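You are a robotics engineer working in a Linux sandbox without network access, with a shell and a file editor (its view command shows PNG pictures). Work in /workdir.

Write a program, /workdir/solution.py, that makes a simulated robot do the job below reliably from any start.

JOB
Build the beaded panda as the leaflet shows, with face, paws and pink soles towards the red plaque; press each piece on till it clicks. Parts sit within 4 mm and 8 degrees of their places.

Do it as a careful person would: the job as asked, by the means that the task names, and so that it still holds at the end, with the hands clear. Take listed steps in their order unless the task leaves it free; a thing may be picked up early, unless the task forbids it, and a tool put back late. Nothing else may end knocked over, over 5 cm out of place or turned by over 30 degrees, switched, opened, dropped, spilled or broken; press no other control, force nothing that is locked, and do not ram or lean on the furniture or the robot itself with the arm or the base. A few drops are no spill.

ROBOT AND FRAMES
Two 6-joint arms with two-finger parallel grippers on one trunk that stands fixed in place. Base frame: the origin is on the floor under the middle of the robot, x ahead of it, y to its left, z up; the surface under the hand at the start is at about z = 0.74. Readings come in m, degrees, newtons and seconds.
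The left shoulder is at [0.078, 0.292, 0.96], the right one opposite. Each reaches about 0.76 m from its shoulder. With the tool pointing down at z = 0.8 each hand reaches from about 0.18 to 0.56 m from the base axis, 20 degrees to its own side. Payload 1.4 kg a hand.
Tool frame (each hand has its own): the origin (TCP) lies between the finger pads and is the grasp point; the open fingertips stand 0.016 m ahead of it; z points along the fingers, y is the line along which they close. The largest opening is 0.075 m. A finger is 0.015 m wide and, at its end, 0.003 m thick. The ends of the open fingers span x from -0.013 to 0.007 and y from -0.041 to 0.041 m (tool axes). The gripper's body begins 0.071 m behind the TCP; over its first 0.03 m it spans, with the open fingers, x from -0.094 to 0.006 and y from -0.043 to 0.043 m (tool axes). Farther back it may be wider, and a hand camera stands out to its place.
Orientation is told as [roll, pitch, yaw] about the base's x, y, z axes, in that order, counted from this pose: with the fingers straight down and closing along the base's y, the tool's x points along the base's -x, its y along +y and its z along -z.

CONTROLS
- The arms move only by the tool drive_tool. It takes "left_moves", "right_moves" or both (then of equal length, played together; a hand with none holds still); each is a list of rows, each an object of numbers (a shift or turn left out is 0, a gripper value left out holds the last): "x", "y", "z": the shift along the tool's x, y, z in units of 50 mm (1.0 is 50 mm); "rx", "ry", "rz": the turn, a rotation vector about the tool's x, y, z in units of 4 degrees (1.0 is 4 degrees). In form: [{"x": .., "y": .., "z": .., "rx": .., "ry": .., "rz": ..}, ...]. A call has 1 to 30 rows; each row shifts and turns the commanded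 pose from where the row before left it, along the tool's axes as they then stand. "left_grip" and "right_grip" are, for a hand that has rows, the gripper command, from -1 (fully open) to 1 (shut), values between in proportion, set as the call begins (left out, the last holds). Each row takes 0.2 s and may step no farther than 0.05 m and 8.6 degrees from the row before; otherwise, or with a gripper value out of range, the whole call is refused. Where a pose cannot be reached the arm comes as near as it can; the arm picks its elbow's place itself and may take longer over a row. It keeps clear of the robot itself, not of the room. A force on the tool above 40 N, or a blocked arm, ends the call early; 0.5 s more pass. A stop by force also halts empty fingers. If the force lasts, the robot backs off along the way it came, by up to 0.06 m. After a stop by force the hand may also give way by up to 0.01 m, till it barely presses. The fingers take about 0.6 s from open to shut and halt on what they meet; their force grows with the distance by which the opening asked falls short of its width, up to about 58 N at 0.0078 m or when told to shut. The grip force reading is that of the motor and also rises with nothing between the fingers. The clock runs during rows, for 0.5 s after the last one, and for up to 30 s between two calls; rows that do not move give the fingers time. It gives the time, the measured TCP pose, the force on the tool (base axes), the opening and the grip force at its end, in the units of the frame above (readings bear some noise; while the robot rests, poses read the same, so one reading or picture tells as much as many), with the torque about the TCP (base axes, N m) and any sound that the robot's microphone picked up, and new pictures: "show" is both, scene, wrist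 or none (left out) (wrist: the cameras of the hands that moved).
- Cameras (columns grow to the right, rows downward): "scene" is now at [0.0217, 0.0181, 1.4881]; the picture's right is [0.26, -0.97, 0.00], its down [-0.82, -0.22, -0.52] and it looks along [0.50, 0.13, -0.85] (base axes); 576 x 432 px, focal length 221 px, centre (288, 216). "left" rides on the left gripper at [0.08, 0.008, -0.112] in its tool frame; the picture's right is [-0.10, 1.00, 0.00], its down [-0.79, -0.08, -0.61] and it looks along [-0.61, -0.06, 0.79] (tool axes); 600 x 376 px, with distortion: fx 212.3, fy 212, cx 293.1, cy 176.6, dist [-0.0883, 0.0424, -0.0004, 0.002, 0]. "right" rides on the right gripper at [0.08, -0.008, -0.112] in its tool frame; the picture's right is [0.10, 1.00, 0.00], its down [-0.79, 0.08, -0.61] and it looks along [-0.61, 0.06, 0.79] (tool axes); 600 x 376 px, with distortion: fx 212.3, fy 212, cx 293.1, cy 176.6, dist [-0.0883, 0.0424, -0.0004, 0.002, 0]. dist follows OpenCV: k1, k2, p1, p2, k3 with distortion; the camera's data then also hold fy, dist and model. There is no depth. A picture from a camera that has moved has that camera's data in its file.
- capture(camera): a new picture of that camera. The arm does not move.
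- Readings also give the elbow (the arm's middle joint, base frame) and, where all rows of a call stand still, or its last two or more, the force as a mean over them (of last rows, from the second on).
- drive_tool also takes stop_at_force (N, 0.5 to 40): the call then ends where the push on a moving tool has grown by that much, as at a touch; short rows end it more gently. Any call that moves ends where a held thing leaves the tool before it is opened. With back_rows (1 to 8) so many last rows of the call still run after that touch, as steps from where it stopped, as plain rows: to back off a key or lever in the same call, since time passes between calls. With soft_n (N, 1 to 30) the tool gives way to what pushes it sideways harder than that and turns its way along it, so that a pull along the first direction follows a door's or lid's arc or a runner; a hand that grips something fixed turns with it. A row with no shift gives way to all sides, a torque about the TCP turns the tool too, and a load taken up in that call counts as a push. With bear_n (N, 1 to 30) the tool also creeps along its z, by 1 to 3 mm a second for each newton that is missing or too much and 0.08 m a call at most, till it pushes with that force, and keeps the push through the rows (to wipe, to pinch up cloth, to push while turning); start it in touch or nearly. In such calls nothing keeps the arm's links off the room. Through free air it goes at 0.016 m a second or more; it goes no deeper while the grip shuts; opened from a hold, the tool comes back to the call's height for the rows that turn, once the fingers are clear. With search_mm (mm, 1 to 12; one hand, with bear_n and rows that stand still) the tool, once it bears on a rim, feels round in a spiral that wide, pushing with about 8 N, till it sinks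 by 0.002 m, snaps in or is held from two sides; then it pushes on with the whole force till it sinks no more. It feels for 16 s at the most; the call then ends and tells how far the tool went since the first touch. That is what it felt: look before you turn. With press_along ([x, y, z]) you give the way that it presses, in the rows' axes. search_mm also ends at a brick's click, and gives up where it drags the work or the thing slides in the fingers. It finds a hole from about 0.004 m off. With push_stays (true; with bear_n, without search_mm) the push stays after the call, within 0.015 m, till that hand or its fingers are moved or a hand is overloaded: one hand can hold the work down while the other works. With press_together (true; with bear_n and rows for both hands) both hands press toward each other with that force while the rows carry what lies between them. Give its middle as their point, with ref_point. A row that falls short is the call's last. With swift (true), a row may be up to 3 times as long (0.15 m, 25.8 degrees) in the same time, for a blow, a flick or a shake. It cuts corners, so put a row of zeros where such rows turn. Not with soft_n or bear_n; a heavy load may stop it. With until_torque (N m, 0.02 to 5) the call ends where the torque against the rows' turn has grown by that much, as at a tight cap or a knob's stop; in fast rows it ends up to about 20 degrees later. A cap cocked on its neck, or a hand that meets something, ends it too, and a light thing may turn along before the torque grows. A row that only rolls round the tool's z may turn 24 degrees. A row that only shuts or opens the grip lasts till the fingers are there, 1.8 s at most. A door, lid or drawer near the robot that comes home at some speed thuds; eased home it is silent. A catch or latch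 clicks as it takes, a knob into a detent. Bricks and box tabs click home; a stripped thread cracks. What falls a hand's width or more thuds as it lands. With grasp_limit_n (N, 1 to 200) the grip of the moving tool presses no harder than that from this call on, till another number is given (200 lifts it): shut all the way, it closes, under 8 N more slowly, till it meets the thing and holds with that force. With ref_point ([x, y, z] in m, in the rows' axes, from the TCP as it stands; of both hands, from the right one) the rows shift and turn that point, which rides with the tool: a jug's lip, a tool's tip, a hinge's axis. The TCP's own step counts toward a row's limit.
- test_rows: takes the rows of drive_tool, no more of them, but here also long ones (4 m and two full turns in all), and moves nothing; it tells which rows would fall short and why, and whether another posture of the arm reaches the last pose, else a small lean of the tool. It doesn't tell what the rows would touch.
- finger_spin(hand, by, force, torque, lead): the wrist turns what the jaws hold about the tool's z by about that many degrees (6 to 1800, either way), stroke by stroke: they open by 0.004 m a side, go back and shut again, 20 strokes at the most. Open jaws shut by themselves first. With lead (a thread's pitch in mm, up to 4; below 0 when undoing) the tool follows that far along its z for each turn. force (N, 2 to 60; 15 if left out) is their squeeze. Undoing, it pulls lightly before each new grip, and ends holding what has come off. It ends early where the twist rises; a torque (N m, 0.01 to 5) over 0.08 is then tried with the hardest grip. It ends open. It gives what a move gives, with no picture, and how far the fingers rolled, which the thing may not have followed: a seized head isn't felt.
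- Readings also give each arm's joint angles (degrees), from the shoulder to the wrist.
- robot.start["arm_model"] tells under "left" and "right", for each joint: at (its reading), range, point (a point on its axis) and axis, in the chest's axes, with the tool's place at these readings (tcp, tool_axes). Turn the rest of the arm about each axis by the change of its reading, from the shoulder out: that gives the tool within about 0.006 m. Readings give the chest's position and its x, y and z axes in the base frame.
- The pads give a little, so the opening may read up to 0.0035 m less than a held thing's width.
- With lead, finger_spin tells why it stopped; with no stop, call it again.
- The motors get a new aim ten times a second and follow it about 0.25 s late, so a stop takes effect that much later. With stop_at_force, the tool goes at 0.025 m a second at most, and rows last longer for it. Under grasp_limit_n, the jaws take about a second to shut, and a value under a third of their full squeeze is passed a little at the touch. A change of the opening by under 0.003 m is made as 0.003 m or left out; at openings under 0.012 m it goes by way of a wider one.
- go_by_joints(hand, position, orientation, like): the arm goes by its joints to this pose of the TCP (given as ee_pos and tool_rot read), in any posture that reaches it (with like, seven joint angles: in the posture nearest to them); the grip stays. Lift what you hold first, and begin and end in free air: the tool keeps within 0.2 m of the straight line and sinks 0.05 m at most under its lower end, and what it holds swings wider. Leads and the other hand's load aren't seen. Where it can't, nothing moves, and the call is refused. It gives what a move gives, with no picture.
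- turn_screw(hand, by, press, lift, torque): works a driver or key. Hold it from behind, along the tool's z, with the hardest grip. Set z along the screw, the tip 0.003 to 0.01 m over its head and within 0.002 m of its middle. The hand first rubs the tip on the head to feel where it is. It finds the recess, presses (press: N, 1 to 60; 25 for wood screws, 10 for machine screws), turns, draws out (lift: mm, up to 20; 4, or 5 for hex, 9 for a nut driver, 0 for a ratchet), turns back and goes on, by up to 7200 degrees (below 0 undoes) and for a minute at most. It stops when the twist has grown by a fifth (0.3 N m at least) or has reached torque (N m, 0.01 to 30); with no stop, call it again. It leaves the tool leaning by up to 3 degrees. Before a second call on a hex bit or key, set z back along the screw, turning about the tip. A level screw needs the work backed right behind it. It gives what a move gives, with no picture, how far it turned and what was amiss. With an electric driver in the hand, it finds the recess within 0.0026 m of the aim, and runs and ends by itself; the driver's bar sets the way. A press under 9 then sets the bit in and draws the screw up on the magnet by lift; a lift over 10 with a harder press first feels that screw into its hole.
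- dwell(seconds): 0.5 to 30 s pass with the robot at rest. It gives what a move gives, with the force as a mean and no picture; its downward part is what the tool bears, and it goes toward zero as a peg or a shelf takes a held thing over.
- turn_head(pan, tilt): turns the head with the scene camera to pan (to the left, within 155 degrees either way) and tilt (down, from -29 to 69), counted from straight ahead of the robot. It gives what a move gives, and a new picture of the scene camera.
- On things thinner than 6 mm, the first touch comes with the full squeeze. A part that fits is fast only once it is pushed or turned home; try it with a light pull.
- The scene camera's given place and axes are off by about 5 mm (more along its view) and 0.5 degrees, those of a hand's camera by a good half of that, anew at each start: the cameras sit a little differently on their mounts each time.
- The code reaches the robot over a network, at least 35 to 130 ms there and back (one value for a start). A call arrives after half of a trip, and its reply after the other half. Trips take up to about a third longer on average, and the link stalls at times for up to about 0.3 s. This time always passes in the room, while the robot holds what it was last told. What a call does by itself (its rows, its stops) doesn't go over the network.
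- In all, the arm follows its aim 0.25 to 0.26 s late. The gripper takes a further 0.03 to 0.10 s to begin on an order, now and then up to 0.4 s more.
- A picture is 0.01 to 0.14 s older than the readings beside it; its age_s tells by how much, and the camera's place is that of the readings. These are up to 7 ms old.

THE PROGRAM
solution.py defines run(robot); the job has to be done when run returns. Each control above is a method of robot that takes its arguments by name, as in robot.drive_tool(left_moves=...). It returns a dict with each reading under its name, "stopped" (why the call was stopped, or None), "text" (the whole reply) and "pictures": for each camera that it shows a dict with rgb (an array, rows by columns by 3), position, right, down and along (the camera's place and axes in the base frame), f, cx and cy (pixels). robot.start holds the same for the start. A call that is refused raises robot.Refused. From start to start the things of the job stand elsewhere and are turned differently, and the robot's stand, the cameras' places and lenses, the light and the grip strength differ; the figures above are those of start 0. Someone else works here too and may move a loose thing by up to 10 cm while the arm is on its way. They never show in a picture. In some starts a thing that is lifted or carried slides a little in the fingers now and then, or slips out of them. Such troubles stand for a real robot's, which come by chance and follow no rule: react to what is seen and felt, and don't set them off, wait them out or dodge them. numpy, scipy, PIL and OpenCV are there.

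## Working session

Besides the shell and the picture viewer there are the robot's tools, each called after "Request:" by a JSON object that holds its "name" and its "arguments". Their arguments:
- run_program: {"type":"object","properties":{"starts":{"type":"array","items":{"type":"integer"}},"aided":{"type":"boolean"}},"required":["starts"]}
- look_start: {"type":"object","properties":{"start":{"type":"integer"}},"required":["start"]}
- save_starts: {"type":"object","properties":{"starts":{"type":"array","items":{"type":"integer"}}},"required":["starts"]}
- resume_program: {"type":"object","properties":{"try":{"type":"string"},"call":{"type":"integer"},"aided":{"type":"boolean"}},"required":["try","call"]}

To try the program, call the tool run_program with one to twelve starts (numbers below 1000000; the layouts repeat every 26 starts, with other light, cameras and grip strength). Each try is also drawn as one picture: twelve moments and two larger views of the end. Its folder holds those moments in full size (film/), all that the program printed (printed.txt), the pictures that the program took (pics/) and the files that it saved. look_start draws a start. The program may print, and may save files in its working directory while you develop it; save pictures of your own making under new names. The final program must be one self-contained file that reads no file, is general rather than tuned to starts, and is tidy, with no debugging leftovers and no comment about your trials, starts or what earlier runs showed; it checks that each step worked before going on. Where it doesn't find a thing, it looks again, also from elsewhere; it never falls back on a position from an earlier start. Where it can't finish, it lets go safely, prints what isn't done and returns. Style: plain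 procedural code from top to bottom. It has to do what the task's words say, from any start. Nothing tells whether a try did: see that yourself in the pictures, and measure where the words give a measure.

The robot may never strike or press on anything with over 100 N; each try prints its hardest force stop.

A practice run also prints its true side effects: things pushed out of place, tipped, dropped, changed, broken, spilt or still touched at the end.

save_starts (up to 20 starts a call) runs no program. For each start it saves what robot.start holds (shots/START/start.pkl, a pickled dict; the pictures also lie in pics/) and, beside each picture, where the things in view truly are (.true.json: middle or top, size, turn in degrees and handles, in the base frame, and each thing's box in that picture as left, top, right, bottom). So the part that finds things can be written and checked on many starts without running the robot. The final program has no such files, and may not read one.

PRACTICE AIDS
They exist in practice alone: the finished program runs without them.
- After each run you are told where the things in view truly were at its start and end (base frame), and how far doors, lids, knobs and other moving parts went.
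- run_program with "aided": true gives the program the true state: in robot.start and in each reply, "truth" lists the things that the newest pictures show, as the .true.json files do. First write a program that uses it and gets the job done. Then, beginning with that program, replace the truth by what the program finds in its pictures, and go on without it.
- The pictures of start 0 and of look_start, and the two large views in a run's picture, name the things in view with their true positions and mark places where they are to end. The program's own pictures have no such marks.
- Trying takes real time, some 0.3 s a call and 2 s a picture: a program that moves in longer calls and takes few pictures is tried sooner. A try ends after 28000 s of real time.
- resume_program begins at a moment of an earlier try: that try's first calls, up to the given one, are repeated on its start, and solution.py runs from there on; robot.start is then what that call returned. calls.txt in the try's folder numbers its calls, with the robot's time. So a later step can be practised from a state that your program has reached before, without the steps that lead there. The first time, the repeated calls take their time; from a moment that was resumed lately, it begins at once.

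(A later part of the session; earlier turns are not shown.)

```bash
cd /workdir; cat src/60_scene.py src/70_locate.py
```

```text
# ---------------------------------------------------------------- what is on the table
# WORLD["things"] lists the loose parts, each with its name, frame and score; WORLD["base"] is the plinth's frame.

RIVALS = {"body": "head", "head": "body", "foot": "ear", "ear": "foot"}
# The stalk comes in a holder; once it has fallen it stands by itself, or lies flat or with one end propped up.
LYING = {kind + " stalk": frame((5.3 + 62 * abs(np.sin(slant * DEG))) * MM * Z, (90 + slant) * DEG * X) @ frame(-62 * MM * Z)
         for kind, slant in (("lying", 0), ("rising", -12), ("drooping", 12))}
STALKS = {"stalk": frame(6 * MM * Z), "standing stalk": frame(), **LYING}
SYMMETRY = {"plinth": 360, "foot": 360, "yoke": 360, "head": 360, "sprig": 120, "stalk": 90, **dict.fromkeys(LYING, 360)}
SPOTS_OF_TABLE = np.stack(np.meshgrid(*[CORNER[k] + (np.arange(GRID[k]) + 0.5) * CELL for k in (0, 1)], [TABLE], indexing="ij"), -1)[:, :, 0]
WORK_AREA = (SPOTS_OF_TABLE[..., 0] > 0.16) & (SPOTS_OF_TABLE[..., 0] < 0.76) & (np.abs(SPOTS_OF_TABLE[..., 1]) < 0.64)


def part_of(name):
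    return name.split()[-1]


def part_frame(thing):
    return thing["pose"] @ STALKS.get(thing["name"], frame())


def loose_shape(name):
    if name == "stalk":
        return SHAPES["holder"] + [drum(0, 0, 5.3, 30, 124, "green")]
    return moved(STALKS.get(name, frame()), SHAPES[part_of(name)])


def turns_of(name, step):
    return np.arange(0, SYMMETRY.get(name, 1), step / 3 if name in LYING else step) * DEG


def kinds_like(name):
    """This kind of part, and what is easily taken for it and has still to be built in."""
    if name in LYING:
        return list(LYING)
    return [kind for kind in (name, RIVALS.get(name)) if kind in dict(WORLD["steps"])] or [name]


def wide_view(picture):
    """A picture of the whole table, enlarged, with colour maps that go by the contrast to the table nearby."""
    rgb = cv2.resize(picture["rgb"], None, fx=2, fy=2, interpolation=cv2.INTER_CUBIC)
    clipped = rgb[..., 0] > 245
    tint = np.dstack(against_table({"table": table_tint(picture["rgb"])}, rgb.astype(np.float32))).astype(np.float32)
    tint[clipped, 0] = 0
    smooth = cv2.GaussianBlur(tint, (0, 0), 1.5)
    coarse = plain = (np.abs(smooth[..., 0]) < 0.07) & (smooth[..., 1] > 0.6) & (smooth[..., 2] > -0.9)
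    for _ in range(3):
        weight = cv2.erode(plain.astype(np.float32), disc(3))[..., None] + np.float32(1e-5)
        sums = cv2.GaussianBlur(np.dstack([smooth * weight, weight])[::4, ::4], (0, 0), 8)
        ground = cv2.resize(sums[..., :3] / sums[..., 3:], rgb.shape[1::-1])
        plain = coarse & np.all(np.abs(smooth - ground) < [0.045, 0.15, 0.3], -1)
    red, yellow, light = np.moveaxis(tint - ground, -1, 0)
    green, pink = ramp(red, -0.06, -0.25), ramp(red, 0.1, 0.25) * ramp(yellow, -0.5, -0.8)
    black = ramp(light, -0.3, -0.9) * (1 - green)
    wood = np.maximum(ramp(red, 0.015, 0.07), clipped * ramp(yellow, -0.07, -0.18)) * ramp(yellow, -0.75, -0.55) * (1 - black)
    maps = {"green": green, "pink": pink, "black": black, "soled": np.maximum(black, pink), "wood": wood,
            "white": ramp(yellow, -0.35, -0.75) * ramp(light, -0.75, -0.45) * (1 - pink), "brass": ramp(yellow, -0.1, 0.25),
            "table": coarse & np.all(np.abs(smooth - ground) < [0.07, 0.25, 0.45], -1) & ~(clipped & (wood > 0.9))}
    return dict(picture, rgb=rgb, f=2 * picture["f"], fy=2 * picture.get("fy", picture["f"]), cx=2 * picture["cx"] + 0.5,
                cy=2 * picture["cy"] + 0.5, slack=0, hidden=cv2.resize(picture["hidden"].astype(np.uint8), rgb.shape[1::-1]) > 0,
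                maps={colour: like.astype(np.float32) for colour, like in maps.items()})


def from_above(picture, image, height=0.0, outside=0.0):
    """An image as seen from above, on the grid, as if it lay at this height over the table."""
    ahead = carry(np.linalg.inv(picture["camera"]), SPOTS_OF_TABLE + height * Z)
    uv = np.where(ahead[..., 2:] > 0.5 * np.linalg.norm(ahead, axis=-1, keepdims=True), pixels(picture, ahead), -9).astype(np.float32)
    return cv2.remap(image.astype(np.float32), uv[..., 0], uv[..., 1], cv2.INTER_LINEAR, borderValue=outside)


def blobs(picture, colour, radius, height, table, count):
    """Where round patches of this colour and about this radius lie on the table, the likeliest first."""
    like = from_above(picture, picture["maps"][colour] * ~picture["hidden"], height)
    size = radius / CELL
    response = cv2.GaussianBlur(like, (0, 0), 0.6 * size) - cv2.GaussianBlur(like, (0, 0), 1.2 * size)
    around = cv2.GaussianBlur(table, (0, 0), 0.8 * size + 8)
    peaks = (response == ndimage.maximum_filter(response, int(size) * 2 + 1)) & (response > 0.07) & (around > 0.25) & WORK_AREA
    return SPOTS_OF_TABLE[peaks][np.argsort(-(response * np.minimum(around, 0.5))[peaks])[:count]]


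def mask_of(picture, shape, margin):
    seen = moved(np.linalg.inv(picture["camera"]), shape)
    return cv2.dilate(stencil(picture["hidden"].shape, [pixels(picture, piece) for piece, _ in seen]), disc(margin)) > 0


def refined(picture, shape, name, spot, reach):
    spots = SPOTS.get(name, PLAIN)
    pose = match([picture], shape, spots, standing(*spot[:2]), reach, turns_of(name, 15))[1]
    return match([picture], shape, spots, pose, 6 * MM, np.arange(-9, 10, 3) * DEG if name in SYMMETRY else [0])


def find_base(picture, table):
    """The score and frame of the plinth, with what is built on it so far."""
    spots = list(blobs(picture, "wood", 65 * MM, 20 * MM, table, 3)) + [WORLD[key][:3, 3] for key in ("base",) if key in WORLD]
    found = [refined(picture, WORLD["built"], "plinth", spot, 60 * MM) for spot in spots]
    found = [(score, pose) for score, pose in found if pose[0, 3] < 0.71]
    return max(found, key=lambda pair: pair[0] - 2 * max(pair[1][0, 3] - 0.64, 0), default=(0, None))


def new_thing(name, pose, scores, **notes):
    """A thing is known once a hand has seen it closely, and kept if it is to stay listed when the scene camera misses it."""
    return dict({"name": name, "pose": pose, "seen": pose, "scores": scores, "misses": 0, "known": False, "kept": False,
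                 "shunned": None}, **notes)


def over_plinth(point, margin=0):
    return np.all(np.abs(carry(np.linalg.inv(WORLD["base"]), point)[:2]) < HALF_PLINTH + margin)


def find_stalk(picture, table):
    """A fallen stalk. From one side it may look the same standing and lying, on the plinth or beside it, so the best place of each is given."""
    spots, things = blobs(picture, "green", 6 * MM, 5 * MM, table, 6), []
    for name in ("standing stalk", "lying stalk"):
        beside = [refined(picture, loose_shape(name), name, spot, 60 * MM) for spot in spots]
        on = [match([picture], loose_shape(name), PLAIN, raised(WORLD["base"], PLINTH_TOP), 70 * MM, turns_of(name, 15))]
        for fits in (beside, [fit for fit in on if over_plinth(fit[1][:3, 3])]):
            things += [new_thing(name, pose, {name: score}) for score, pose in sorted(fits, key=lambda fit: -fit[0])[:1] if score > 0.3]
    return things


def find_parts(picture, table):
    """The loose parts in a picture; where two would take the same place, the better match wins."""
    found = []
    for colour, radius, height, names in (("wood", 27, 25, ["stalk"]), ("black", 25, 10, ["yoke"]), ("white", 27, 25, ["body", "head"]),
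                                          ("green", 14, 8, ["sprig"]), ("soled", 11, 9, ["foot", "ear"]), ("white", 10, 9, ["tail"])):
        for spot in blobs(picture, colour, radius * MM, height * MM, table, 2 * len(names) + (5 if radius < 12 else 1)):
            fits = {name: refined(picture, loose_shape(name), name, spot, 14 * MM) for name in names}
            name = max(fits, key=lambda name: fits[name][0])
            mask = mask_of(picture, moved(fits[name][1], loose_shape(name)), 0)
            ring = (cv2.dilate(mask.astype(np.uint8), disc(9)) > cv2.dilate(mask.astype(np.uint8), disc(4))) & ~picture["hidden"]
            alone = ramp(picture["maps"]["table"][ring].sum() / (ring.sum() + 1), 0.2, 0.8)
            scores = {name: score * alone for name, (score, _) in fits.items()}
            found.append((scores[name] * mask.sum() ** 0.15, mask, new_thing(name, fits[name][1], scores)))
    things, taken = [], picture["hidden"].copy()
    for _, mask, thing in sorted(found, key=lambda entry: -entry[0]):
        if thing["scores"][thing["name"]] > 0.25 and taken[mask].mean() < 0.5:
            things.append(thing)
            taken |= mask
    return things


def stalk_is_missing():
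    placed = any(thing["name"] in STALKS and thing["known"] and thing["kept"] for thing in WORLD["things"])
    return "stalk" in WORLD["fallen"] & dict(WORLD["steps"]).keys() and not placed


def apart(A, B):
    return np.linalg.norm(A[:2, 3] - B[:2, 3])


def same_place(old, thing):
    twins = old["name"] in STALKS and (abs(old["seen"][2, 3] - thing["seen"][2, 3]) > 10 * MM or (old["name"] in LYING) != (thing["name"] in LYING))
    return apart(old["seen"], thing["seen"]) < (25 if old["kept"] else 7) * MM and (old["known"] or not twins)


def shape_of(thing):
    return moved(thing["pose"], loose_shape(thing["name"]))


def behind_base(picture, thing):
    return picture["hidden"][mask_of(picture, shape_of(thing), 0)].mean() > 0.25 and (thing["known"] or not over_plinth(thing["pose"][:3, 3]))


def clutter(picture, table):
    """A cautious height for whatever else stands on the table: the broader it looks, the taller it may be."""
    shapes = [shape_of(dict(thing, pose=thing["seen"])) for thing in WORLD["things"]
              if thing["known"] or thing["kept"] or max(thing["scores"].values()) > 0.45]
    explained = from_above(picture, mask_of(picture, sum(shapes, moved(WORLD["base_seen"], WORLD["built"])), 7)) > 0.3
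    other = (table < 0.5) & ~explained & (np.cumsum(table > 0.5, 0) > 10) & (np.abs(SPOTS_OF_TABLE[..., 1]) < 0.62)
    other = cv2.morphologyEx(cv2.morphologyEx(other.astype(np.uint8), cv2.MORPH_OPEN, disc(2)), cv2.MORPH_CLOSE, disc(3))
    return TABLE + np.minimum(22 * MM + 2 * CELL * ndimage.distance_transform_edt(other), 0.28) * other


def chart(without=None, base=True):
    """Height maps of everything on the table, but for one loose thing or the plinth."""
    shapes = [shape_of(thing) for thing in WORLD["things"] if thing is not without] + [moved(WORLD["base"], WORLD["built"])] * base
    return relief(cloud(sum(shapes, []), 2.5 * MM), WORLD["clutter"])


def update_maps():
    """Hands travel above the height of the loose parts, since these may be moved at any time."""
    WORLD["maps"] = chart()
    WORLD["airways"] = np.maximum(WORLD["maps"] + 6 * MM, TABLE + 48 * MM)


def survey():
    """Finds the plinth and the loose parts in a picture of the table; a closer look at a thing holds while it stays put."""
    picture = WORLD["robot"].capture(camera="scene")["pictures"]["scene"]
    picture = wide_view(dict(picture, camera=camera_of(picture), hidden=np.zeros(picture["rgb"].shape[:2], bool)))
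    table = from_above(picture, picture["maps"]["table"])
    score, seen = find_base(picture, table)
    if score < 0.3:
        raise Trouble("the plinth is not in sight")
    before = WORLD["base_seen"]
    if before is None or apart(before, seen) > 7 * MM or abs(np.sin(yaw_of(before) - yaw_of(seen))) > np.sin(7 * DEG):
        WORLD.update(base=seen, base_seen=seen, base_known=False)
    picture["hidden"] = mask_of(picture, moved(seen, WORLD["built"]), 2)
    things, olds = find_parts(picture, table) + (find_stalk(picture, table) if stalk_is_missing() else []), WORLD["things"]
    for thing in things:
        thing.update(next((old for old in olds if (old["known"] or old["kept"] or old["misses"]) and same_place(old, thing)), {}))
    things += [old for old in olds if (old["kept"] or behind_base(picture, old)) and all(apart(old["seen"], thing["seen"]) > 25 * MM for thing in things)]
    tabletop = (table > 0.5) | (from_above(picture, picture["hidden"]) > 0.5)
    WORLD.update(things=things, tabletop=cv2.morphologyEx(tabletop.astype(np.uint8), cv2.MORPH_CLOSE, disc(25)) > 0)
    WORLD["clutter"] = clutter(picture, table)
    update_maps()


def merit(thing, name):
    """How likely a thing is this part."""
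    if thing["known"]:
        return 2.0 * (part_of(thing["name"]) == name) - 0.6 * thing["misses"]
    score = max((score for kind, score in thing["scores"].items() if part_of(kind) == name), default=0)
    return score + 0.5 * (score - thing["scores"].get(kinds_like(name)[-1], score)) - 0.3 * thing["misses"]


# ---------------------------------------------------------------- looking closely

def viewpoints(hand, centre, distance, count=2500):
    """Tool frames, clear of everything, from which the camera has a point in view from about this far."""
    bearing = np.arctan2(*(centre - SHOULDER[hand])[1::-1])
    sight = unit(np.c_[RANDOM.uniform(-0.45, 0.45, count), RANDOM.uniform(-0.55, -0.05, count), np.ones(count)])
    ahead = carry(mount(hand), sight * distance * RANDOM.uniform(1, 1.9, (count, 1)))
    poses = pose_of(np.c_[np.zeros((count, 3)), bearing + RANDOM.uniform(-2.1, 2.1, count), RANDOM.uniform(0, 45 * DEG, count)])
    poses[:, :3, 3] = centre - np.einsum("nab,nb->na", poses[:, :3, :3], ahead)
    poses = poses[joint_room(hand, poses) > 6 * DEG][:600]
    doubt = min(0.6 * np.sqrt(ARMS[hand]["spread"][3, 3]), 30 * MM)
    return poses[clearance(raised(poses, -14 * MM - doubt), bulk_of(hand, OPEN), WORLD["airways"][-1:]) > 0][:120]


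def next_viewpoint(track, distance, failed):
    """The tool frame from which the camera would learn most about the tracked thing, well away from the pictures that failed."""
    hand, heights = track["hand"], WORLD["maps"][0]
    marks = cloud(track["shape"], 4 * MM)
    marks = marks[RANDOM.choice(len(marks), 14)]
    placed, centre = carry(track["pose"], marks), carry(track["pose"], marks.mean(0))
    hiding = moved(np.linalg.inv(mount(hand)), gripper(opening_now(hand)) + load_of(hand))
    poses, gains = viewpoints(hand, centre, distance), []
    for T in poses:
        joints, eye = joints_for(hand, T), (T @ mount(hand))[:3, 3]
        M, change, scatter = expect(track, joints)
        seen, lines = carry(M, marks), placed[:, None] + unit(eye - placed)[:, None] * np.arange(20, 120, 6)[:, None] * MM
        free = np.all(lines[..., 2] > heights[cells(lines)] - 3 * MM, 1) | (placed[:, 2] < heights[cells(placed)] - 1 * MM)
        free &= (gap_to(hiding, seen) > 0.03) & (np.abs(seen[:, 0]) < 1.1 * seen[:, 2]) & (seen[:, 1] > -0.75 * seen[:, 2])
        flat = [carry(M @ nudge(step), marks[free]) for step in np.vstack([np.zeros(6), np.eye(6) * 1e-6])]
        flat = np.array([(p[:, :2] / p[:, 2:]).ravel() for p in flat])
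        known = (flat[1:] - flat[0]) @ (flat[1:] - flat[0]).T * (120 / 1e-6) ** 2
        gain = np.linalg.slogdet(np.eye(6) + known @ (change @ track["spread"] @ change.T + scatter))[1]
        gain -= np.linalg.slogdet(np.eye(6) + known @ scatter)[1]
        gain += 3 * np.mean([facing(M, *spot)[1].mean().clip(0, 0.7) for spot in track["spots"][1]] or [0])
        gain -= sum(np.exp(-np.sum((view["joints"] - joints) ** 2) / 0.5) for view in track["views"] + 6 * failed)
        gains.append(gain + 8 * free.mean() - 0.4 * np.abs(joints - joints_now(hand)).max() - 2 * np.hypot(*unit(eye - centre)[:2]) ** 2)
    if not gains:
        raise Trouble("no place to look from")
    return poses[np.argmax(gains)]


def look(track, distance, failed):
    travel(track["hand"], next_viewpoint(track, distance, failed))
    return snapshot(track["hand"])


def follow(hand, shape, spots, pictures, pose, spread, reach):
    """A track of a thing that lies within this reach of a frame in each of these pictures."""
    track = new_track(hand, shape, pose, spread, spots)
    found = [match([picture], shape, spots, pose, reach, [0])[1] for picture in pictures]
    for guesses in (found, [None] * len(found)):
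        track["views"] = [view for view in map(observe, [track] * len(found), pictures, guesses) if view["match"] > 0.45]
        solve(track)
    return track


def vote(pictures, shape, spots, pose, reach, turns):
    """How well the pictures show a shape near a frame, at each of these turns from it."""
    steps = np.linspace(-reach, reach, 41)
    return np.array([np.mean([match_view(picture, shape, spots, pose @ frame(turn=turn * Z), combos(steps, steps, [0])).max()
                              for picture in pictures]) for turn in turns])


def doubt_of(track):
    """How unsure the tracked thing's frame is as the hand sees it: shifts and turns."""
    if not track["views"]:
        return np.full(6, np.inf)
    change = expect(track, track["views"][-1]["joints"])[1]
    return np.sqrt(np.diag(change @ track["spread"] @ change.T))


def missed(thing):
    thing.update(misses=thing["misses"] + 1, known=False, kept=False)
    return Trouble("the " + thing["name"] + " is not where it seemed to be")


def confirm(thing):
    """Marks a thing as known, and strikes out what else seemed to be in its place."""
    thing.update(known=True, kept=part_of(thing["name"]) in WORLD["fallen"])
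    points = cloud(shape_of(dict(thing, pose=thing["seen"])), 4 * MM)[:, :2]
    WORLD["things"] = [other for other in WORLD["things"] if other["known"] or np.linalg.norm(points - other["seen"][:2, 3], axis=1).min() > 8 * MM]
    update_maps()


def locate_part(hand, thing):
    """Looks at a loose thing from several sides, to tell what it is, where it stands and how it is turned."""
    name, pose, pictures, failed, ballots = kinds_like(thing["name"])[0], thing["pose"], [], [], []
    track = new_track(hand, loose_shape(name), pose, spread_of(6, 1.5, 0.3, 15), SPOTS.get(name, PLAIN))
    while len(pictures) < 6 and len(failed) < 2 + min(len(pictures), 2):
        picture = look(track, 0.2 if name in STALKS else 0.14, failed)
        ballot = {kind: vote([picture], loose_shape(kind), SPOTS.get(kind, PLAIN), pose, 22 * MM, turns_of(kind, 10)) for kind in kinds_like(name)}
        if max(each.max() for each in ballot.values()) < 0.42:
            failed.append(picture)
            continue
        pictures, ballots = pictures + [picture], ballots + [ballot]
        votes = {kind: np.mean([each[kind] for each in ballots], 0) for kind in ballot}
        name = max(votes, key=lambda kind: votes[kind].max())
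        shape, spots, score, turns = loose_shape(name), SPOTS.get(name, PLAIN), votes[name].max(), turns_of(name, 10)
        turn = turns[np.argmax(votes[name])]
        others = [votes[kind].max() for kind in votes if kind != name]
        others += list(votes[name][np.cos((turns - turn) * 360 / SYMMETRY.get(name, 1)) < 0.5]) if name != "stalk" else []
        found = match(pictures[-1:], shape, spots, pose, 22 * MM, [turn])[1]
        propped = np.diag(np.square([0, 0, 8 * MM, 8 * DEG, 0, 0])) * (name in LYING)
        track = follow(hand, shape, spots, pictures, found, spread_of(6, 1.5, 0.3, 8 if name in SYMMETRY else 0.5) + propped, 12 * MM)
        doubt = doubt_of(track)
        sure = score > max(others, default=0) + 0.04 and doubt[2] < 1.1 * MM and (name not in SYMMETRY or doubt[5] < 1.8 * DEG)
        if len(track["views"]) >= (2 if sure else 5):
            break
    if len(track["views"]) < 2 or score < 0.45:
        raise missed(thing)
    thing.update(name=name, pose=upright(track["pose"]))
    confirm(thing)
    return track


def locate_base(hand, views, reach, spread):
    """Looks at the plinth, with what is built on it, from several sides."""
    shape, pose, pictures = WORLD["built"], WORLD["base"], []
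    track = new_track(hand, shape, pose, spread)
    while len(track["views"]) < views:
        if len(pictures) > 2 * len(track["views"]) + 2:
            WORLD["base_seen"] = None
            raise Trouble("the plinth is not where it seemed to be")
        pictures.append(look(track, 0.18, [picture for picture in pictures if not any(view["joints"] is picture["joints"] for view in track["views"])]))
        if len(pictures) <= 3:
            turns = combos([0] if WORLD["base_known"] else [0, 90, 180, 270], [-8, -4, 0, 4, 8]).sum(1) * DEG
            turn = turns[np.argmax(vote(pictures, shape, PLAIN, pose, reach, turns))]
            track = follow(hand, shape, PLAIN, pictures, pose @ frame(turn=turn * Z), spread, reach)
        else:
            track["views"] += [view for view in [observe(track, pictures[-1])] if view["match"] > 0.45]
            solve(track)
    WORLD.update(base=upright(track["pose"]), base_known=True)
    update_maps()
    return track, pictures


def calibrate(hand):
    """Learns an arm's errors from many views of the plinth, whose place then holds for both arms."""
    arm, seen = ARMS[hand], WORLD["base_seen"]
    arm.update(first_errors(hand), failures=arm["failures"] + 1)
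    learn_mount(hand, [snapshot(hand)])
    track, pictures = locate_base(hand, 7, 45 * MM, spread_of(2, 0.2, 0.05, 2.5))
    park(hand)
    survey()
    if WORLD["base_seen"] is not seen:
        raise Trouble("the plinth has been moved")
    learn_mount(hand, pictures)
    track = dict(new_track(hand, track["shape"], track["first"][1], spread_of(2, 0.2, 0.05, 2.5)), views=track["views"])
    solve(track)
    arm.update(errors=track["errors"], spread=track["spread"][:15, :15], calibrated=True, failures=0)
```

```bash
cd /workdir; cat src/*.py > solution.py; python -c "import ast;ast.parse(open('solution.py').read())"; python -m pyflakes solution.py 2>&1 | head; cp -r src dev/src_039; cat dev/judge.py
```

```text
python3.13: No module named pyflakes
import re,sys,numpy as np
# expected middles in the plinth's frame (mm), and whether the turn counts (period)
WANT={'body':([(-12,2,791)],0),'yoke':([(-12,-6.5,826)],360),'head':([(-12,-0.3,857)],360),'ear':([(-29,2,883.5),(5,2,883.5)],0),'foot':([(-34,-38,773),(10,-38,773)],360),
      'tail':([(-12,44,771)],0),'stalk':([(50,-13,824)],0),'sprig':([(50,-13,891)],120)}
for line in open(sys.argv[1]):
    if not line.strip(): continue
    start,rest=line.split(':',1)
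    T=[(n,np.array([float(x),float(y),float(z)])*1e3,float(a)) for n,x,y,z,a in re.findall(r'(\w+) middle \[(\S+), (\S+), (\S+)\], turned (\S+)',rest)]
    _,P,A=T[0]; c,s=np.cos(np.radians(A)),np.sin(np.radians(A)); worst=(0,'');turn=(0,'');cnt={}
    for n,p,a in T[1:]:
        if n not in WANT: continue
        if n=='sprig': p=p-6.5*np.array([np.cos(np.radians(a)),np.sin(np.radians(a)),0])
        d=p-P; q=np.array([c*d[0]+s*d[1],-s*d[0]+c*d[1],p[2]]); e=min(np.linalg.norm(q-w) for w in WANT[n][0]); per=WANT[n][1]
        worst=max(worst,(e,n)); cnt[n]=cnt.get(n,0)+1
        if per: turn=max(turn,(abs((a-A+per/2)%per-per/2),n))
    print(start,'worst %.1f mm (%s), %.0f deg (%s)'%(*worst,*turn),'not listed:',[n for n in WANT if cnt.get(n,0)<len(WANT[n][0])])
```

Request:
{"name": "run_program", "arguments": {"starts": [3001,3002,3003,3004,3005,3006,3007,3008,3009,3010,3011,3012]}}

```text
start 3001: the program ran to its end; ended at 1368 s after 902 calls; force stops 0; side effects: none; picture: runs/039_start3001/film.png
truly, at the start (base frame, m): panda plinth middle [0.448, 0.06, 0.757], turned 100.0 degrees; panda body middle [0.371, 0.194, 0.769], turned -89.0 degrees; panda shoulder yoke middle [0.582, -0.145, 0.753], turned 93.0 degrees; panda head middle [0.499, 0.232, 0.765], turned -59.0 degrees; panda ear middle [0.407, -0.212, 0.749], turned -38.0 degrees; panda foot middle [0.561, 0.305, 0.751], turned 76.0 degrees; panda ear middle [0.597, 0.058, 0.749], turned 62.0 degrees; panda foot middle [0.408, -0.094, 0.751], turned 169.0 degrees; panda tail middle [0.541, -0.316, 0.749], turned 34.0 degrees; bamboo stalk middle [0.474, -0.123, 0.808], turned -87.0 degrees; bamboo sprig middle [0.613, -0.252, 0.753], turned -12.0 degrees; stalk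 holder middle [0.474, -0.123, 0.755], turned -87.0 degrees
truly, at the end (base frame, m): panda plinth middle [0.447, 0.061, 0.757], turned 100.0 degrees; panda body middle [0.448, 0.048, 0.791], turned 13.0 degrees; panda shoulder yoke middle [0.456, 0.05, 0.826], turned 101.0 degrees; panda head middle [0.45, 0.049, 0.857], turned 100.0 degrees; panda ear middle [0.45, 0.033, 0.884], turned 62.0 degrees; panda ear middle [0.444, 0.065, 0.883], turned 60.0 degrees; panda foot middle [0.482, 0.077, 0.773], turned 101.0 degrees; panda tail middle [0.408, 0.041, 0.771], turned 134.0 degrees; bamboo stalk middle [0.45, 0.112, 0.824], turned -35.0 degrees; bamboo sprig middle [0.457, 0.11, 0.891], turned -19.0 degrees
The panda is built.

start 3002: the program ran to its end; ended at 1626 s after 1209 calls; force stops 0; side effects: none; picture: runs/039_start3002/film.png
truly, at the start (base frame, m): panda plinth middle [0.535, 0.13, 0.757], turned -90.0 degrees; panda body middle [0.427, 0.258, 0.769], turned 74.0 degrees; panda shoulder yoke middle [0.546, -0.03, 0.753], turned 65.0 degrees; panda head middle [0.635, 0.269, 0.765], turned -146.0 degrees; panda ear middle [0.339, 0.091, 0.749], turned -38.0 degrees; panda foot middle [0.409, 0.077, 0.751], turned -109.0 degrees; panda foot middle [0.35, 0.141, 0.751], turned -31.0 degrees; panda tail middle [0.42, 0.159, 0.749], turned -172.0 degrees; bamboo stalk middle [0.408, -0.054, 0.808], turned -68.0 degrees; bamboo sprig middle [0.526, -0.149, 0.753], turned 165.0 degrees; stalk holder middle [0.408, -0.054, 0.755], turned -68.0 degrees
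truly, at the end (base frame, m): panda plinth middle [0.526, 0.177, 0.757], turned -47.0 degrees; panda body middle [0.519, 0.187, 0.791], turned 26.0 degrees; panda shoulder yoke middle [0.513, 0.181, 0.826], turned -48.0 degrees; panda head middle [0.517, 0.185, 0.857], turned -47.0 degrees; panda ear middle [0.508, 0.198, 0.884], turned -84.0 degrees; panda foot middle [0.505, 0.144, 0.773], turned -48.0 degrees; panda ear middle [0.53, 0.174, 0.883], turned 173.0 degrees; panda foot middle [0.475, 0.177, 0.773], turned -47.0 degrees; panda tail middle [0.549, 0.214, 0.771], turned 140.0 degrees; bamboo stalk middle [0.551, 0.132, 0.824], turned -137.0 degrees; bamboo sprig middle [0.544, 0.13, 0.891], turned -169.0 degrees
the tail has slid in the fingers
The panda is built.

start 3003: the program ran to its end; ended at 1762 s after 1085 calls; force stops 0; side effects: none; picture: runs/039_start3003/film.png
truly, at the start (base frame, m): panda plinth middle [0.59, 0.099, 0.757], turned -175.0 degrees; panda body middle [0.405, 0.197, 0.769], turned -140.0 degrees; panda shoulder yoke middle [0.305, 0.13, 0.753], turned -167.0 degrees; panda head middle [0.446, 0.1, 0.765], turned -85.0 degrees; panda ear middle [0.579, -0.197, 0.749], turned -111.0 degrees; panda foot middle [0.524, -0.064, 0.751], turned -74.0 degrees; panda ear middle [0.45, -0.192, 0.749], turned 42.0 degrees; panda foot middle [0.42, -0.14, 0.751], turned -41.0 degrees; panda tail middle [0.556, 0.266, 0.749], turned -91.0 degrees; bamboo stalk middle [0.613, -0.128, 0.808], turned -81.0 degrees; bamboo sprig middle [0.366, -0.04, 0.753], turned -160.0 degrees
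truly, at the end (base frame, m): panda plinth middle [0.526, 0.002, 0.757], turned -161.0 degrees; panda body middle [0.538, 0.004, 0.791], turned 119.0 degrees; panda shoulder yoke middle [0.535, 0.012, 0.826], turned -160.0 degrees; panda head middle [0.537, 0.007, 0.857], turned -159.0 degrees; panda ear middle [0.554, 0.009, 0.883], turned 163.0 degrees; panda foot middle [0.546, 0.048, 0.773], turned -161.0 degrees; panda ear middle [0.523, -0.002, 0.884], turned -60.0 degrees; panda foot middle [0.505, 0.034, 0.773], turned -163.0 degrees; bamboo stalk middle [0.475, -0.003, 0.824], turned 19.0 degrees; bamboo sprig middle [0.48, -0.007, 0.891], turned -40.0 degrees
The panda is built.

start 3004: the program ran to its end; ended at 1236 s after 823 calls; force stops 0; side effects: none; picture: runs/039_start3004/film.png
truly, at the start (base frame, m): panda plinth middle [0.452, 0.019, 0.757], turned -135.0 degrees; panda body middle [0.536, 0.284, 0.769], turned 81.0 degrees; panda shoulder yoke middle [0.359, -0.261, 0.753], turned -1.0 degrees; panda head middle [0.424, 0.272, 0.765], turned -53.0 degrees; panda ear middle [0.626, 0.149, 0.749], turned -80.0 degrees; panda foot middle [0.249, -0.034, 0.751], turned 17.0 degrees; panda ear middle [0.595, -0.013, 0.749], turned 63.0 degrees; panda foot middle [0.329, -0.11, 0.751], turned -140.0 degrees; panda tail middle [0.521, -0.121, 0.749], turned -135.0 degrees; bamboo stalk middle [0.408, -0.171, 0.808], turned -71.0 degrees; bamboo sprig middle [0.299, 0.032, 0.753], turned -80.0 degrees; stalk holder middle [0.408, -0.171, 0.755], turned -71.0 degrees
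truly, at the end (base frame, m): panda plinth middle [0.452, 0.018, 0.757], turned -136.0 degrees; panda body middle [0.462, 0.025, 0.791], turned -54.0 degrees; panda shoulder yoke middle [0.456, 0.032, 0.826], turned -136.0 degrees; panda head middle [0.46, 0.028, 0.857], turned -136.0 degrees; panda ear middle [0.475, 0.037, 0.883], turned 174.0 degrees; panda foot middle [0.419, 0.038, 0.773], turned -137.0 degrees; panda ear middle [0.451, 0.014, 0.884], turned 15.0 degrees; panda foot middle [0.45, 0.069, 0.773], turned -135.0 degrees; panda tail middle [0.49, -0.004, 0.771], turned 14.0 degrees; bamboo stalk middle [0.408, -0.008, 0.824], turned 120.0 degrees; bamboo sprig middle [0.403, -0.013, 0.891], turned -135.0 degrees; stalk holder middle [0.405, -0.172, 0.755], turned -71.0 degrees
the body is not where it seemed to be
The panda is built.

start 3005: the program ran to its end; ended at 1199 s after 852 calls; force stops 0; side effects: none; picture: runs/039_start3005/film.png
truly, at the start (base frame, m): panda plinth middle [0.53, 0.176, 0.757], turned -58.0 degrees; panda body middle [0.664, 0.29, 0.769], turned -83.0 degrees; panda shoulder yoke middle [0.471, -0.081, 0.753], turned 103.0 degrees; panda head middle [0.375, 0.324, 0.765], turned 113.0 degrees; panda ear middle [0.407, 0.074, 0.749], turned 165.0 degrees; panda foot middle [0.365, 0.219, 0.751], turned -88.0 degrees; panda ear middle [0.415, 0.019, 0.749], turned -50.0 degrees; panda foot middle [0.614, 0.391, 0.751], turned -48.0 degrees; panda tail middle [0.582, 0.05, 0.749], turned 99.0 degrees; bamboo stalk middle [0.56, -0.092, 0.808], turned -103.0 degrees; bamboo sprig middle [0.407, -0.171, 0.753], turned 132.0 degrees; stalk holder middle [0.56, -0.092, 0.755], turned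 -103.0 degrees
truly, at the end (base frame, m): panda plinth middle [0.528, 0.177, 0.757], turned -59.0 degrees; panda body middle [0.524, 0.189, 0.791], turned -142.0 degrees; panda shoulder yoke middle [0.516, 0.184, 0.826], turned -60.0 degrees; panda head middle [0.521, 0.187, 0.857], turned -59.0 degrees; panda ear middle [0.515, 0.203, 0.883], turned 105.0 degrees; panda foot middle [0.502, 0.15, 0.773], turned -60.0 degrees; panda ear middle [0.532, 0.174, 0.883], turned -112.0 degrees; panda foot middle [0.479, 0.187, 0.773], turned -60.0 degrees; panda tail middle [0.558, 0.21, 0.771], turned 41.0 degrees; bamboo stalk middle [0.544, 0.128, 0.824], turned -15.0 degrees; bamboo sprig middle [0.537, 0.128, 0.891], turned 179.0 degrees
The panda is built.

start 3006: the program ran to its end; ended at 1261 s after 826 calls; force stops 0; side effects: none; picture: runs/039_start3006/film.png
truly, at the start (base frame, m): panda plinth middle [0.445, 0.01, 0.757], turned -13.0 degrees; panda body middle [0.608, -0.042, 0.769], turned 153.0 degrees; panda shoulder yoke middle [0.351, -0.12, 0.753], turned -173.0 degrees; panda head middle [0.507, -0.161, 0.765], turned 72.0 degrees; panda ear middle [0.454, -0.271, 0.749], turned -119.0 degrees; panda foot middle [0.57, 0.189, 0.751], turned 130.0 degrees; panda ear middle [0.644, -0.142, 0.749], turned -103.0 degrees; panda foot middle [0.431, 0.225, 0.751], turned -143.0 degrees; panda tail middle [0.454, 0.169, 0.749], turned 67.0 degrees; bamboo stalk middle [0.332, -0.222, 0.808], turned -69.0 degrees; bamboo sprig middle [0.583, -0.295, 0.753], turned 37.0 degrees; stalk holder middle [0.332, -0.222, 0.755], turned -69.0 degrees
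truly, at the end (base frame, m): panda plinth middle [0.445, 0.008, 0.757], turned -13.0 degrees; panda body middle [0.434, 0.012, 0.791], turned 140.0 degrees; panda shoulder yoke middle [0.432, 0.004, 0.826], turned -12.0 degrees; panda head middle [0.433, 0.009, 0.857], turned -12.0 degrees; panda ear middle [0.45, 0.008, 0.883], turned -132.0 degrees; panda foot middle [0.447, -0.031, 0.773], turned -12.0 degrees; panda ear middle [0.418, 0.015, 0.884], turned -114.0 degrees; panda foot middle [0.404, -0.021, 0.773], turned -13.0 degrees; panda tail middle [0.443, 0.052, 0.771], turned 53.0 degrees; bamboo stalk middle [0.491, -0.015, 0.824], turned -102.0 degrees; bamboo sprig middle [0.498, -0.016, 0.891], turned -12.0 degrees; stalk holder middle [0.33, -0.222, 0.755], turned -69.0 degrees
The panda is built.

start 3007: the program ran to its end; ended at 1240 s after 854 calls; force stops 0; side effects: none; picture: runs/039_start3007/film.png
truly, at the start (base frame, m): panda plinth middle [0.509, 0.159, 0.757], turned 3.0 degrees; panda body middle [0.281, 0.019, 0.769], turned 158.0 degrees; panda shoulder yoke middle [0.457, -0.009, 0.753], turned -23.0 degrees; panda head middle [0.586, 0.285, 0.765], turned 171.0 degrees; panda ear middle [0.569, 0.059, 0.749], turned -155.0 degrees; panda foot middle [0.287, 0.285, 0.751], turned -178.0 degrees; panda ear middle [0.421, -0.146, 0.749], turned 173.0 degrees; panda foot middle [0.371, -0.008, 0.751], turned -124.0 degrees; panda tail middle [0.374, 0.139, 0.749], turned 45.0 degrees; bamboo stalk middle [0.367, -0.078, 0.808], turned -115.0 degrees; bamboo sprig middle [0.587, -0.035, 0.753], turned 72.0 degrees; stalk holder middle [0.367, -0.078, 0.755], turned -115.0 degrees; sample sign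 middle [0.665, 0.348, 0.757], turned -84.0 degrees
truly, at the end (base frame, m): panda plinth middle [0.509, 0.159, 0.757], turned 3.0 degrees; panda body middle [0.497, 0.16, 0.791], turned 162.0 degrees; panda shoulder yoke middle [0.497, 0.152, 0.826], turned 3.0 degrees; panda head middle [0.497, 0.157, 0.857], turned 3.0 degrees; panda ear middle [0.513, 0.161, 0.883], turned -151.0 degrees; panda foot middle [0.521, 0.122, 0.773], turned 2.0 degrees; panda ear middle [0.48, 0.16, 0.884], turned -178.0 degrees; panda foot middle [0.477, 0.12, 0.773], turned 1.0 degrees; panda tail middle [0.494, 0.201, 0.771], turned 49.0 degrees; bamboo stalk middle [0.559, 0.15, 0.824], turned -162.0 degrees; bamboo sprig middle [0.566, 0.15, 0.891], turned 1.0 degrees
the ear has been moved
The panda is built.

start 3008: the program ran to its end; ended at 1146 s after 791 calls; force stops 0; side effects: none; picture: runs/039_start3008/film.png
truly, at the start (base frame, m): panda plinth middle [0.475, 0.261, 0.757], turned 25.0 degrees; panda body middle [0.451, 0.39, 0.769], turned 176.0 degrees; panda shoulder yoke middle [0.274, 0.096, 0.753], turned -82.0 degrees; panda head middle [0.269, 0.2, 0.765], turned -170.0 degrees; panda ear middle [0.531, 0.102, 0.749], turned 150.0 degrees; panda foot middle [0.337, 0.248, 0.751], turned 20.0 degrees; panda ear middle [0.449, -0.098, 0.749], turned 109.0 degrees; panda foot middle [0.389, 0.438, 0.751], turned -176.0 degrees; panda tail middle [0.337, 0.138, 0.749], turned -121.0 degrees; bamboo stalk middle [0.409, 0.08, 0.808], turned -65.0 degrees; bamboo sprig middle [0.203, 0.016, 0.753], turned 6.0 degrees; stalk holder middle [0.409, 0.08, 0.755], turned -65.0 degrees; sample sign middle [0.615, 0.498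, 0.757], turned -84.0 degrees; leaflet middle [0.718, 0.165, 0.873], turned -96.0 degrees
truly, at the end (base frame, m): panda plinth middle [0.475, 0.261, 0.757], turned 26.0 degrees; panda body middle [0.464, 0.257, 0.791], turned -159.0 degrees; panda shoulder yoke middle [0.467, 0.25, 0.826], turned 26.0 degrees; panda head middle [0.465, 0.255, 0.857], turned 26.0 degrees; panda ear middle [0.479, 0.264, 0.883], turned 176.0 degrees; panda foot middle [0.461, 0.213, 0.773], turned 26.0 degrees; panda ear middle [0.449, 0.25, 0.884], turned 135.0 degrees; panda foot middle [0.5, 0.232, 0.773], turned 26.0 degrees; panda tail middle [0.446, 0.294, 0.771], turned -96.0 degrees; bamboo stalk middle [0.525, 0.272, 0.824], turned -66.0 degrees; bamboo sprig middle [0.525, 0.265, 0.891], turned -93.0 degrees
The panda is built.

start 3009: the program ran to its end; ended at 1061 s after 714 calls; force stops 0; side effects: none; picture: runs/039_start3009/film.png
truly, at the start (base frame, m): panda plinth middle [0.404, 0.217, 0.757], turned -87.0 degrees; panda body middle [0.547, 0.267, 0.769], turned -173.0 degrees; panda shoulder yoke middle [0.308, 0.042, 0.753], turned -77.0 degrees; panda head middle [0.509, 0.04, 0.765], turned -91.0 degrees; panda ear middle [0.285, 0.137, 0.749], turned -115.0 degrees; panda foot middle [0.474, 0.36, 0.751], turned -109.0 degrees; panda ear middle [0.437, 0.002, 0.749], turned 41.0 degrees; panda foot middle [0.367, 0.108, 0.751], turned 108.0 degrees; panda tail middle [0.518, 0.137, 0.749], turned -89.0 degrees; bamboo stalk middle [0.43, -0.092, 0.808], turned -69.0 degrees; bamboo sprig middle [0.217, 0.067, 0.753], turned -166.0 degrees; stalk holder middle [0.43, -0.092, 0.755], turned -69.0 degrees; sample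 sign middle [0.615, 0.448, 0.757], turned -84.0 degrees
truly, at the end (base frame, m): panda plinth middle [0.404, 0.217, 0.757], turned -87.0 degrees; panda body middle [0.405, 0.229, 0.791], turned 101.0 degrees; panda shoulder yoke middle [0.396, 0.229, 0.826], turned -87.0 degrees; panda head middle [0.402, 0.229, 0.857], turned -86.0 degrees; panda ear middle [0.404, 0.247, 0.883], turned 160.0 degrees; panda foot middle [0.367, 0.205, 0.773], turned -88.0 degrees; panda ear middle [0.406, 0.214, 0.884], turned -45.0 degrees; panda foot middle [0.365, 0.249, 0.773], turned -86.0 degrees; panda tail middle [0.445, 0.231, 0.771], turned -161.0 degrees; bamboo stalk middle [0.395, 0.166, 0.824], turned -87.0 degrees; bamboo sprig middle [0.4, 0.17, 0.891], turned 33.0 degrees
The panda is built.

start 3010: the program ran to its end; ended at 1143 s after 747 calls; force stops 0; side effects: none; picture: runs/039_start3010/film.png
truly, at the start (base frame, m): panda plinth middle [0.379, 0.159, 0.757], turned 170.0 degrees; panda body middle [0.406, 0.297, 0.769], turned -123.0 degrees; panda shoulder yoke middle [0.226, 0.197, 0.753], turned -69.0 degrees; panda head middle [0.25, 0.282, 0.765], turned -4.0 degrees; panda ear middle [0.486, 0.29, 0.749], turned 155.0 degrees; panda foot middle [0.26, 0.058, 0.751], turned 162.0 degrees; panda ear middle [0.507, -0.061, 0.749], turned -26.0 degrees; panda foot middle [0.521, 0.069, 0.751], turned -149.0 degrees; panda tail middle [0.494, 0.231, 0.749], turned 167.0 degrees; bamboo stalk middle [0.463, -0.154, 0.808], turned -107.0 degrees; bamboo sprig middle [0.381, -0.005, 0.753], turned 74.0 degrees; stalk holder middle [0.463, -0.154, 0.755], turned -107.0 degrees; sample sign middle [0.615, 0.398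, 0.757], turned -84.0 degrees; sample figure middle [0.721, 0.405, 0.822], turned -82.0 degrees; leaflet middle [0.677, 0.041, 0.873], turned -87.0 degrees
truly, at the end (base frame, m): panda plinth middle [0.377, 0.159, 0.757], turned 170.0 degrees; panda body middle [0.389, 0.155, 0.791], turned 48.0 degrees; panda shoulder yoke middle [0.39, 0.164, 0.826], turned 169.0 degrees; panda head middle [0.389, 0.158, 0.857], turned 170.0 degrees; panda ear middle [0.405, 0.152, 0.883], turned -33.0 degrees; panda foot middle [0.374, 0.197, 0.773], turned 171.0 degrees; panda ear middle [0.373, 0.158, 0.883], turned 47.0 degrees; panda tail middle [0.382, 0.115, 0.771], turned -25.0 degrees; bamboo stalk middle [0.33, 0.18, 0.824], turned -10.0 degrees; bamboo sprig middle [0.323, 0.181, 0.891], turned 169.0 degrees
The panda is built.

start 3011: the program ran to its end; ended at 1400 s after 887 calls; force stops 0; side effects: none; picture: runs/039_start3011/film.png
truly, at the start (base frame, m): panda plinth middle [0.5, 0.091, 0.757], turned -16.0 degrees; panda body middle [0.576, 0.297, 0.769], turned -126.0 degrees; panda shoulder yoke middle [0.437, -0.238, 0.753], turned 148.0 degrees; panda head middle [0.347, 0.049, 0.765], turned -166.0 degrees; panda foot middle [0.408, 0.227, 0.751], turned 78.0 degrees; panda ear middle [0.39, -0.143, 0.749], turned -54.0 degrees; panda foot middle [0.6, 0.196, 0.751], turned 93.0 degrees; panda tail middle [0.494, -0.16, 0.749], turned 31.0 degrees; bamboo stalk middle [0.626, -0.113, 0.808], turned -67.0 degrees; bamboo sprig middle [0.457, -0.092, 0.753], turned -171.0 degrees; stalk holder middle [0.626, -0.113, 0.755], turned -67.0 degrees
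truly, at the end (base frame, m): panda plinth middle [0.499, 0.092, 0.757], turned -15.0 degrees; panda body middle [0.488, 0.097, 0.791], turned -141.0 degrees; panda shoulder yoke middle [0.486, 0.089, 0.826], turned -15.0 degrees; panda head middle [0.487, 0.095, 0.857], turned -15.0 degrees; panda ear middle [0.502, 0.094, 0.884], turned -121.0 degrees; panda foot middle [0.499, 0.054, 0.773], turned -14.0 degrees; panda ear middle [0.47, 0.103, 0.883], turned -69.0 degrees; panda foot middle [0.457, 0.065, 0.773], turned -17.0 degrees; panda tail middle [0.499, 0.136, 0.771], turned -14.0 degrees; bamboo stalk middle [0.544, 0.068, 0.824], turned -61.0 degrees; bamboo sprig middle [0.542, 0.074, 0.891], turned 105.0 degrees
the tail has been moved
The panda is built.

start 3012: the program ran to its end; ended at 2007 s after 1295 calls; force stops 0; side effects: none; picture: runs/039_start3012/film.png
truly, at the start (base frame, m): panda plinth middle [0.347, 0.135, 0.757], turned 96.0 degrees; panda body middle [0.615, 0.366, 0.769], turned -18.0 degrees; panda shoulder yoke middle [0.436, -0.05, 0.753], turned 177.0 degrees; panda head middle [0.571, 0.161, 0.765], turned 124.0 degrees; panda ear middle [0.477, -0.114, 0.749], turned 78.0 degrees; panda foot middle [0.467, 0.024, 0.751], turned 59.0 degrees; panda ear middle [0.644, 0.125, 0.749], turned 74.0 degrees; panda foot middle [0.574, -0.236, 0.751], turned -38.0 degrees; panda tail middle [0.47, 0.146, 0.749], turned -86.0 degrees; bamboo stalk middle [0.52, -0.039, 0.808], turned -80.0 degrees; bamboo sprig middle [0.604, 0.049, 0.753], turned 86.0 degrees; stalk holder middle [0.52, -0.039, 0.755], turned -80.0 degrees
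truly, at the end (base frame, m): panda plinth middle [0.362, 0.145, 0.757], turned 71.0 degrees; panda body middle [0.356, 0.134, 0.791], turned 38.0 degrees; panda shoulder yoke middle [0.364, 0.131, 0.826], turned 70.0 degrees; panda head middle [0.358, 0.133, 0.857], turned 72.0 degrees; panda ear middle [0.35, 0.119, 0.884], turned 149.0 degrees; panda foot middle [0.4, 0.142, 0.773], turned 71.0 degrees; panda ear middle [0.36, 0.151, 0.884], turned 146.0 degrees; panda foot middle [0.386, 0.1, 0.773], turned 71.0 degrees; panda tail middle [0.318, 0.147, 0.771], turned 16.0 degrees; bamboo stalk middle [0.39, 0.188, 0.824], turned -93.0 degrees; bamboo sprig middle [0.392, 0.194, 0.891], turned 70.0 degrees
stopped in row 8 (right hand): the arm was blocked; the commanded pose is now the measured one
the tail has slid in the fingers
the stalk has slid in the fingers
the standing stalk is not where it seemed to be
The panda is built.
```

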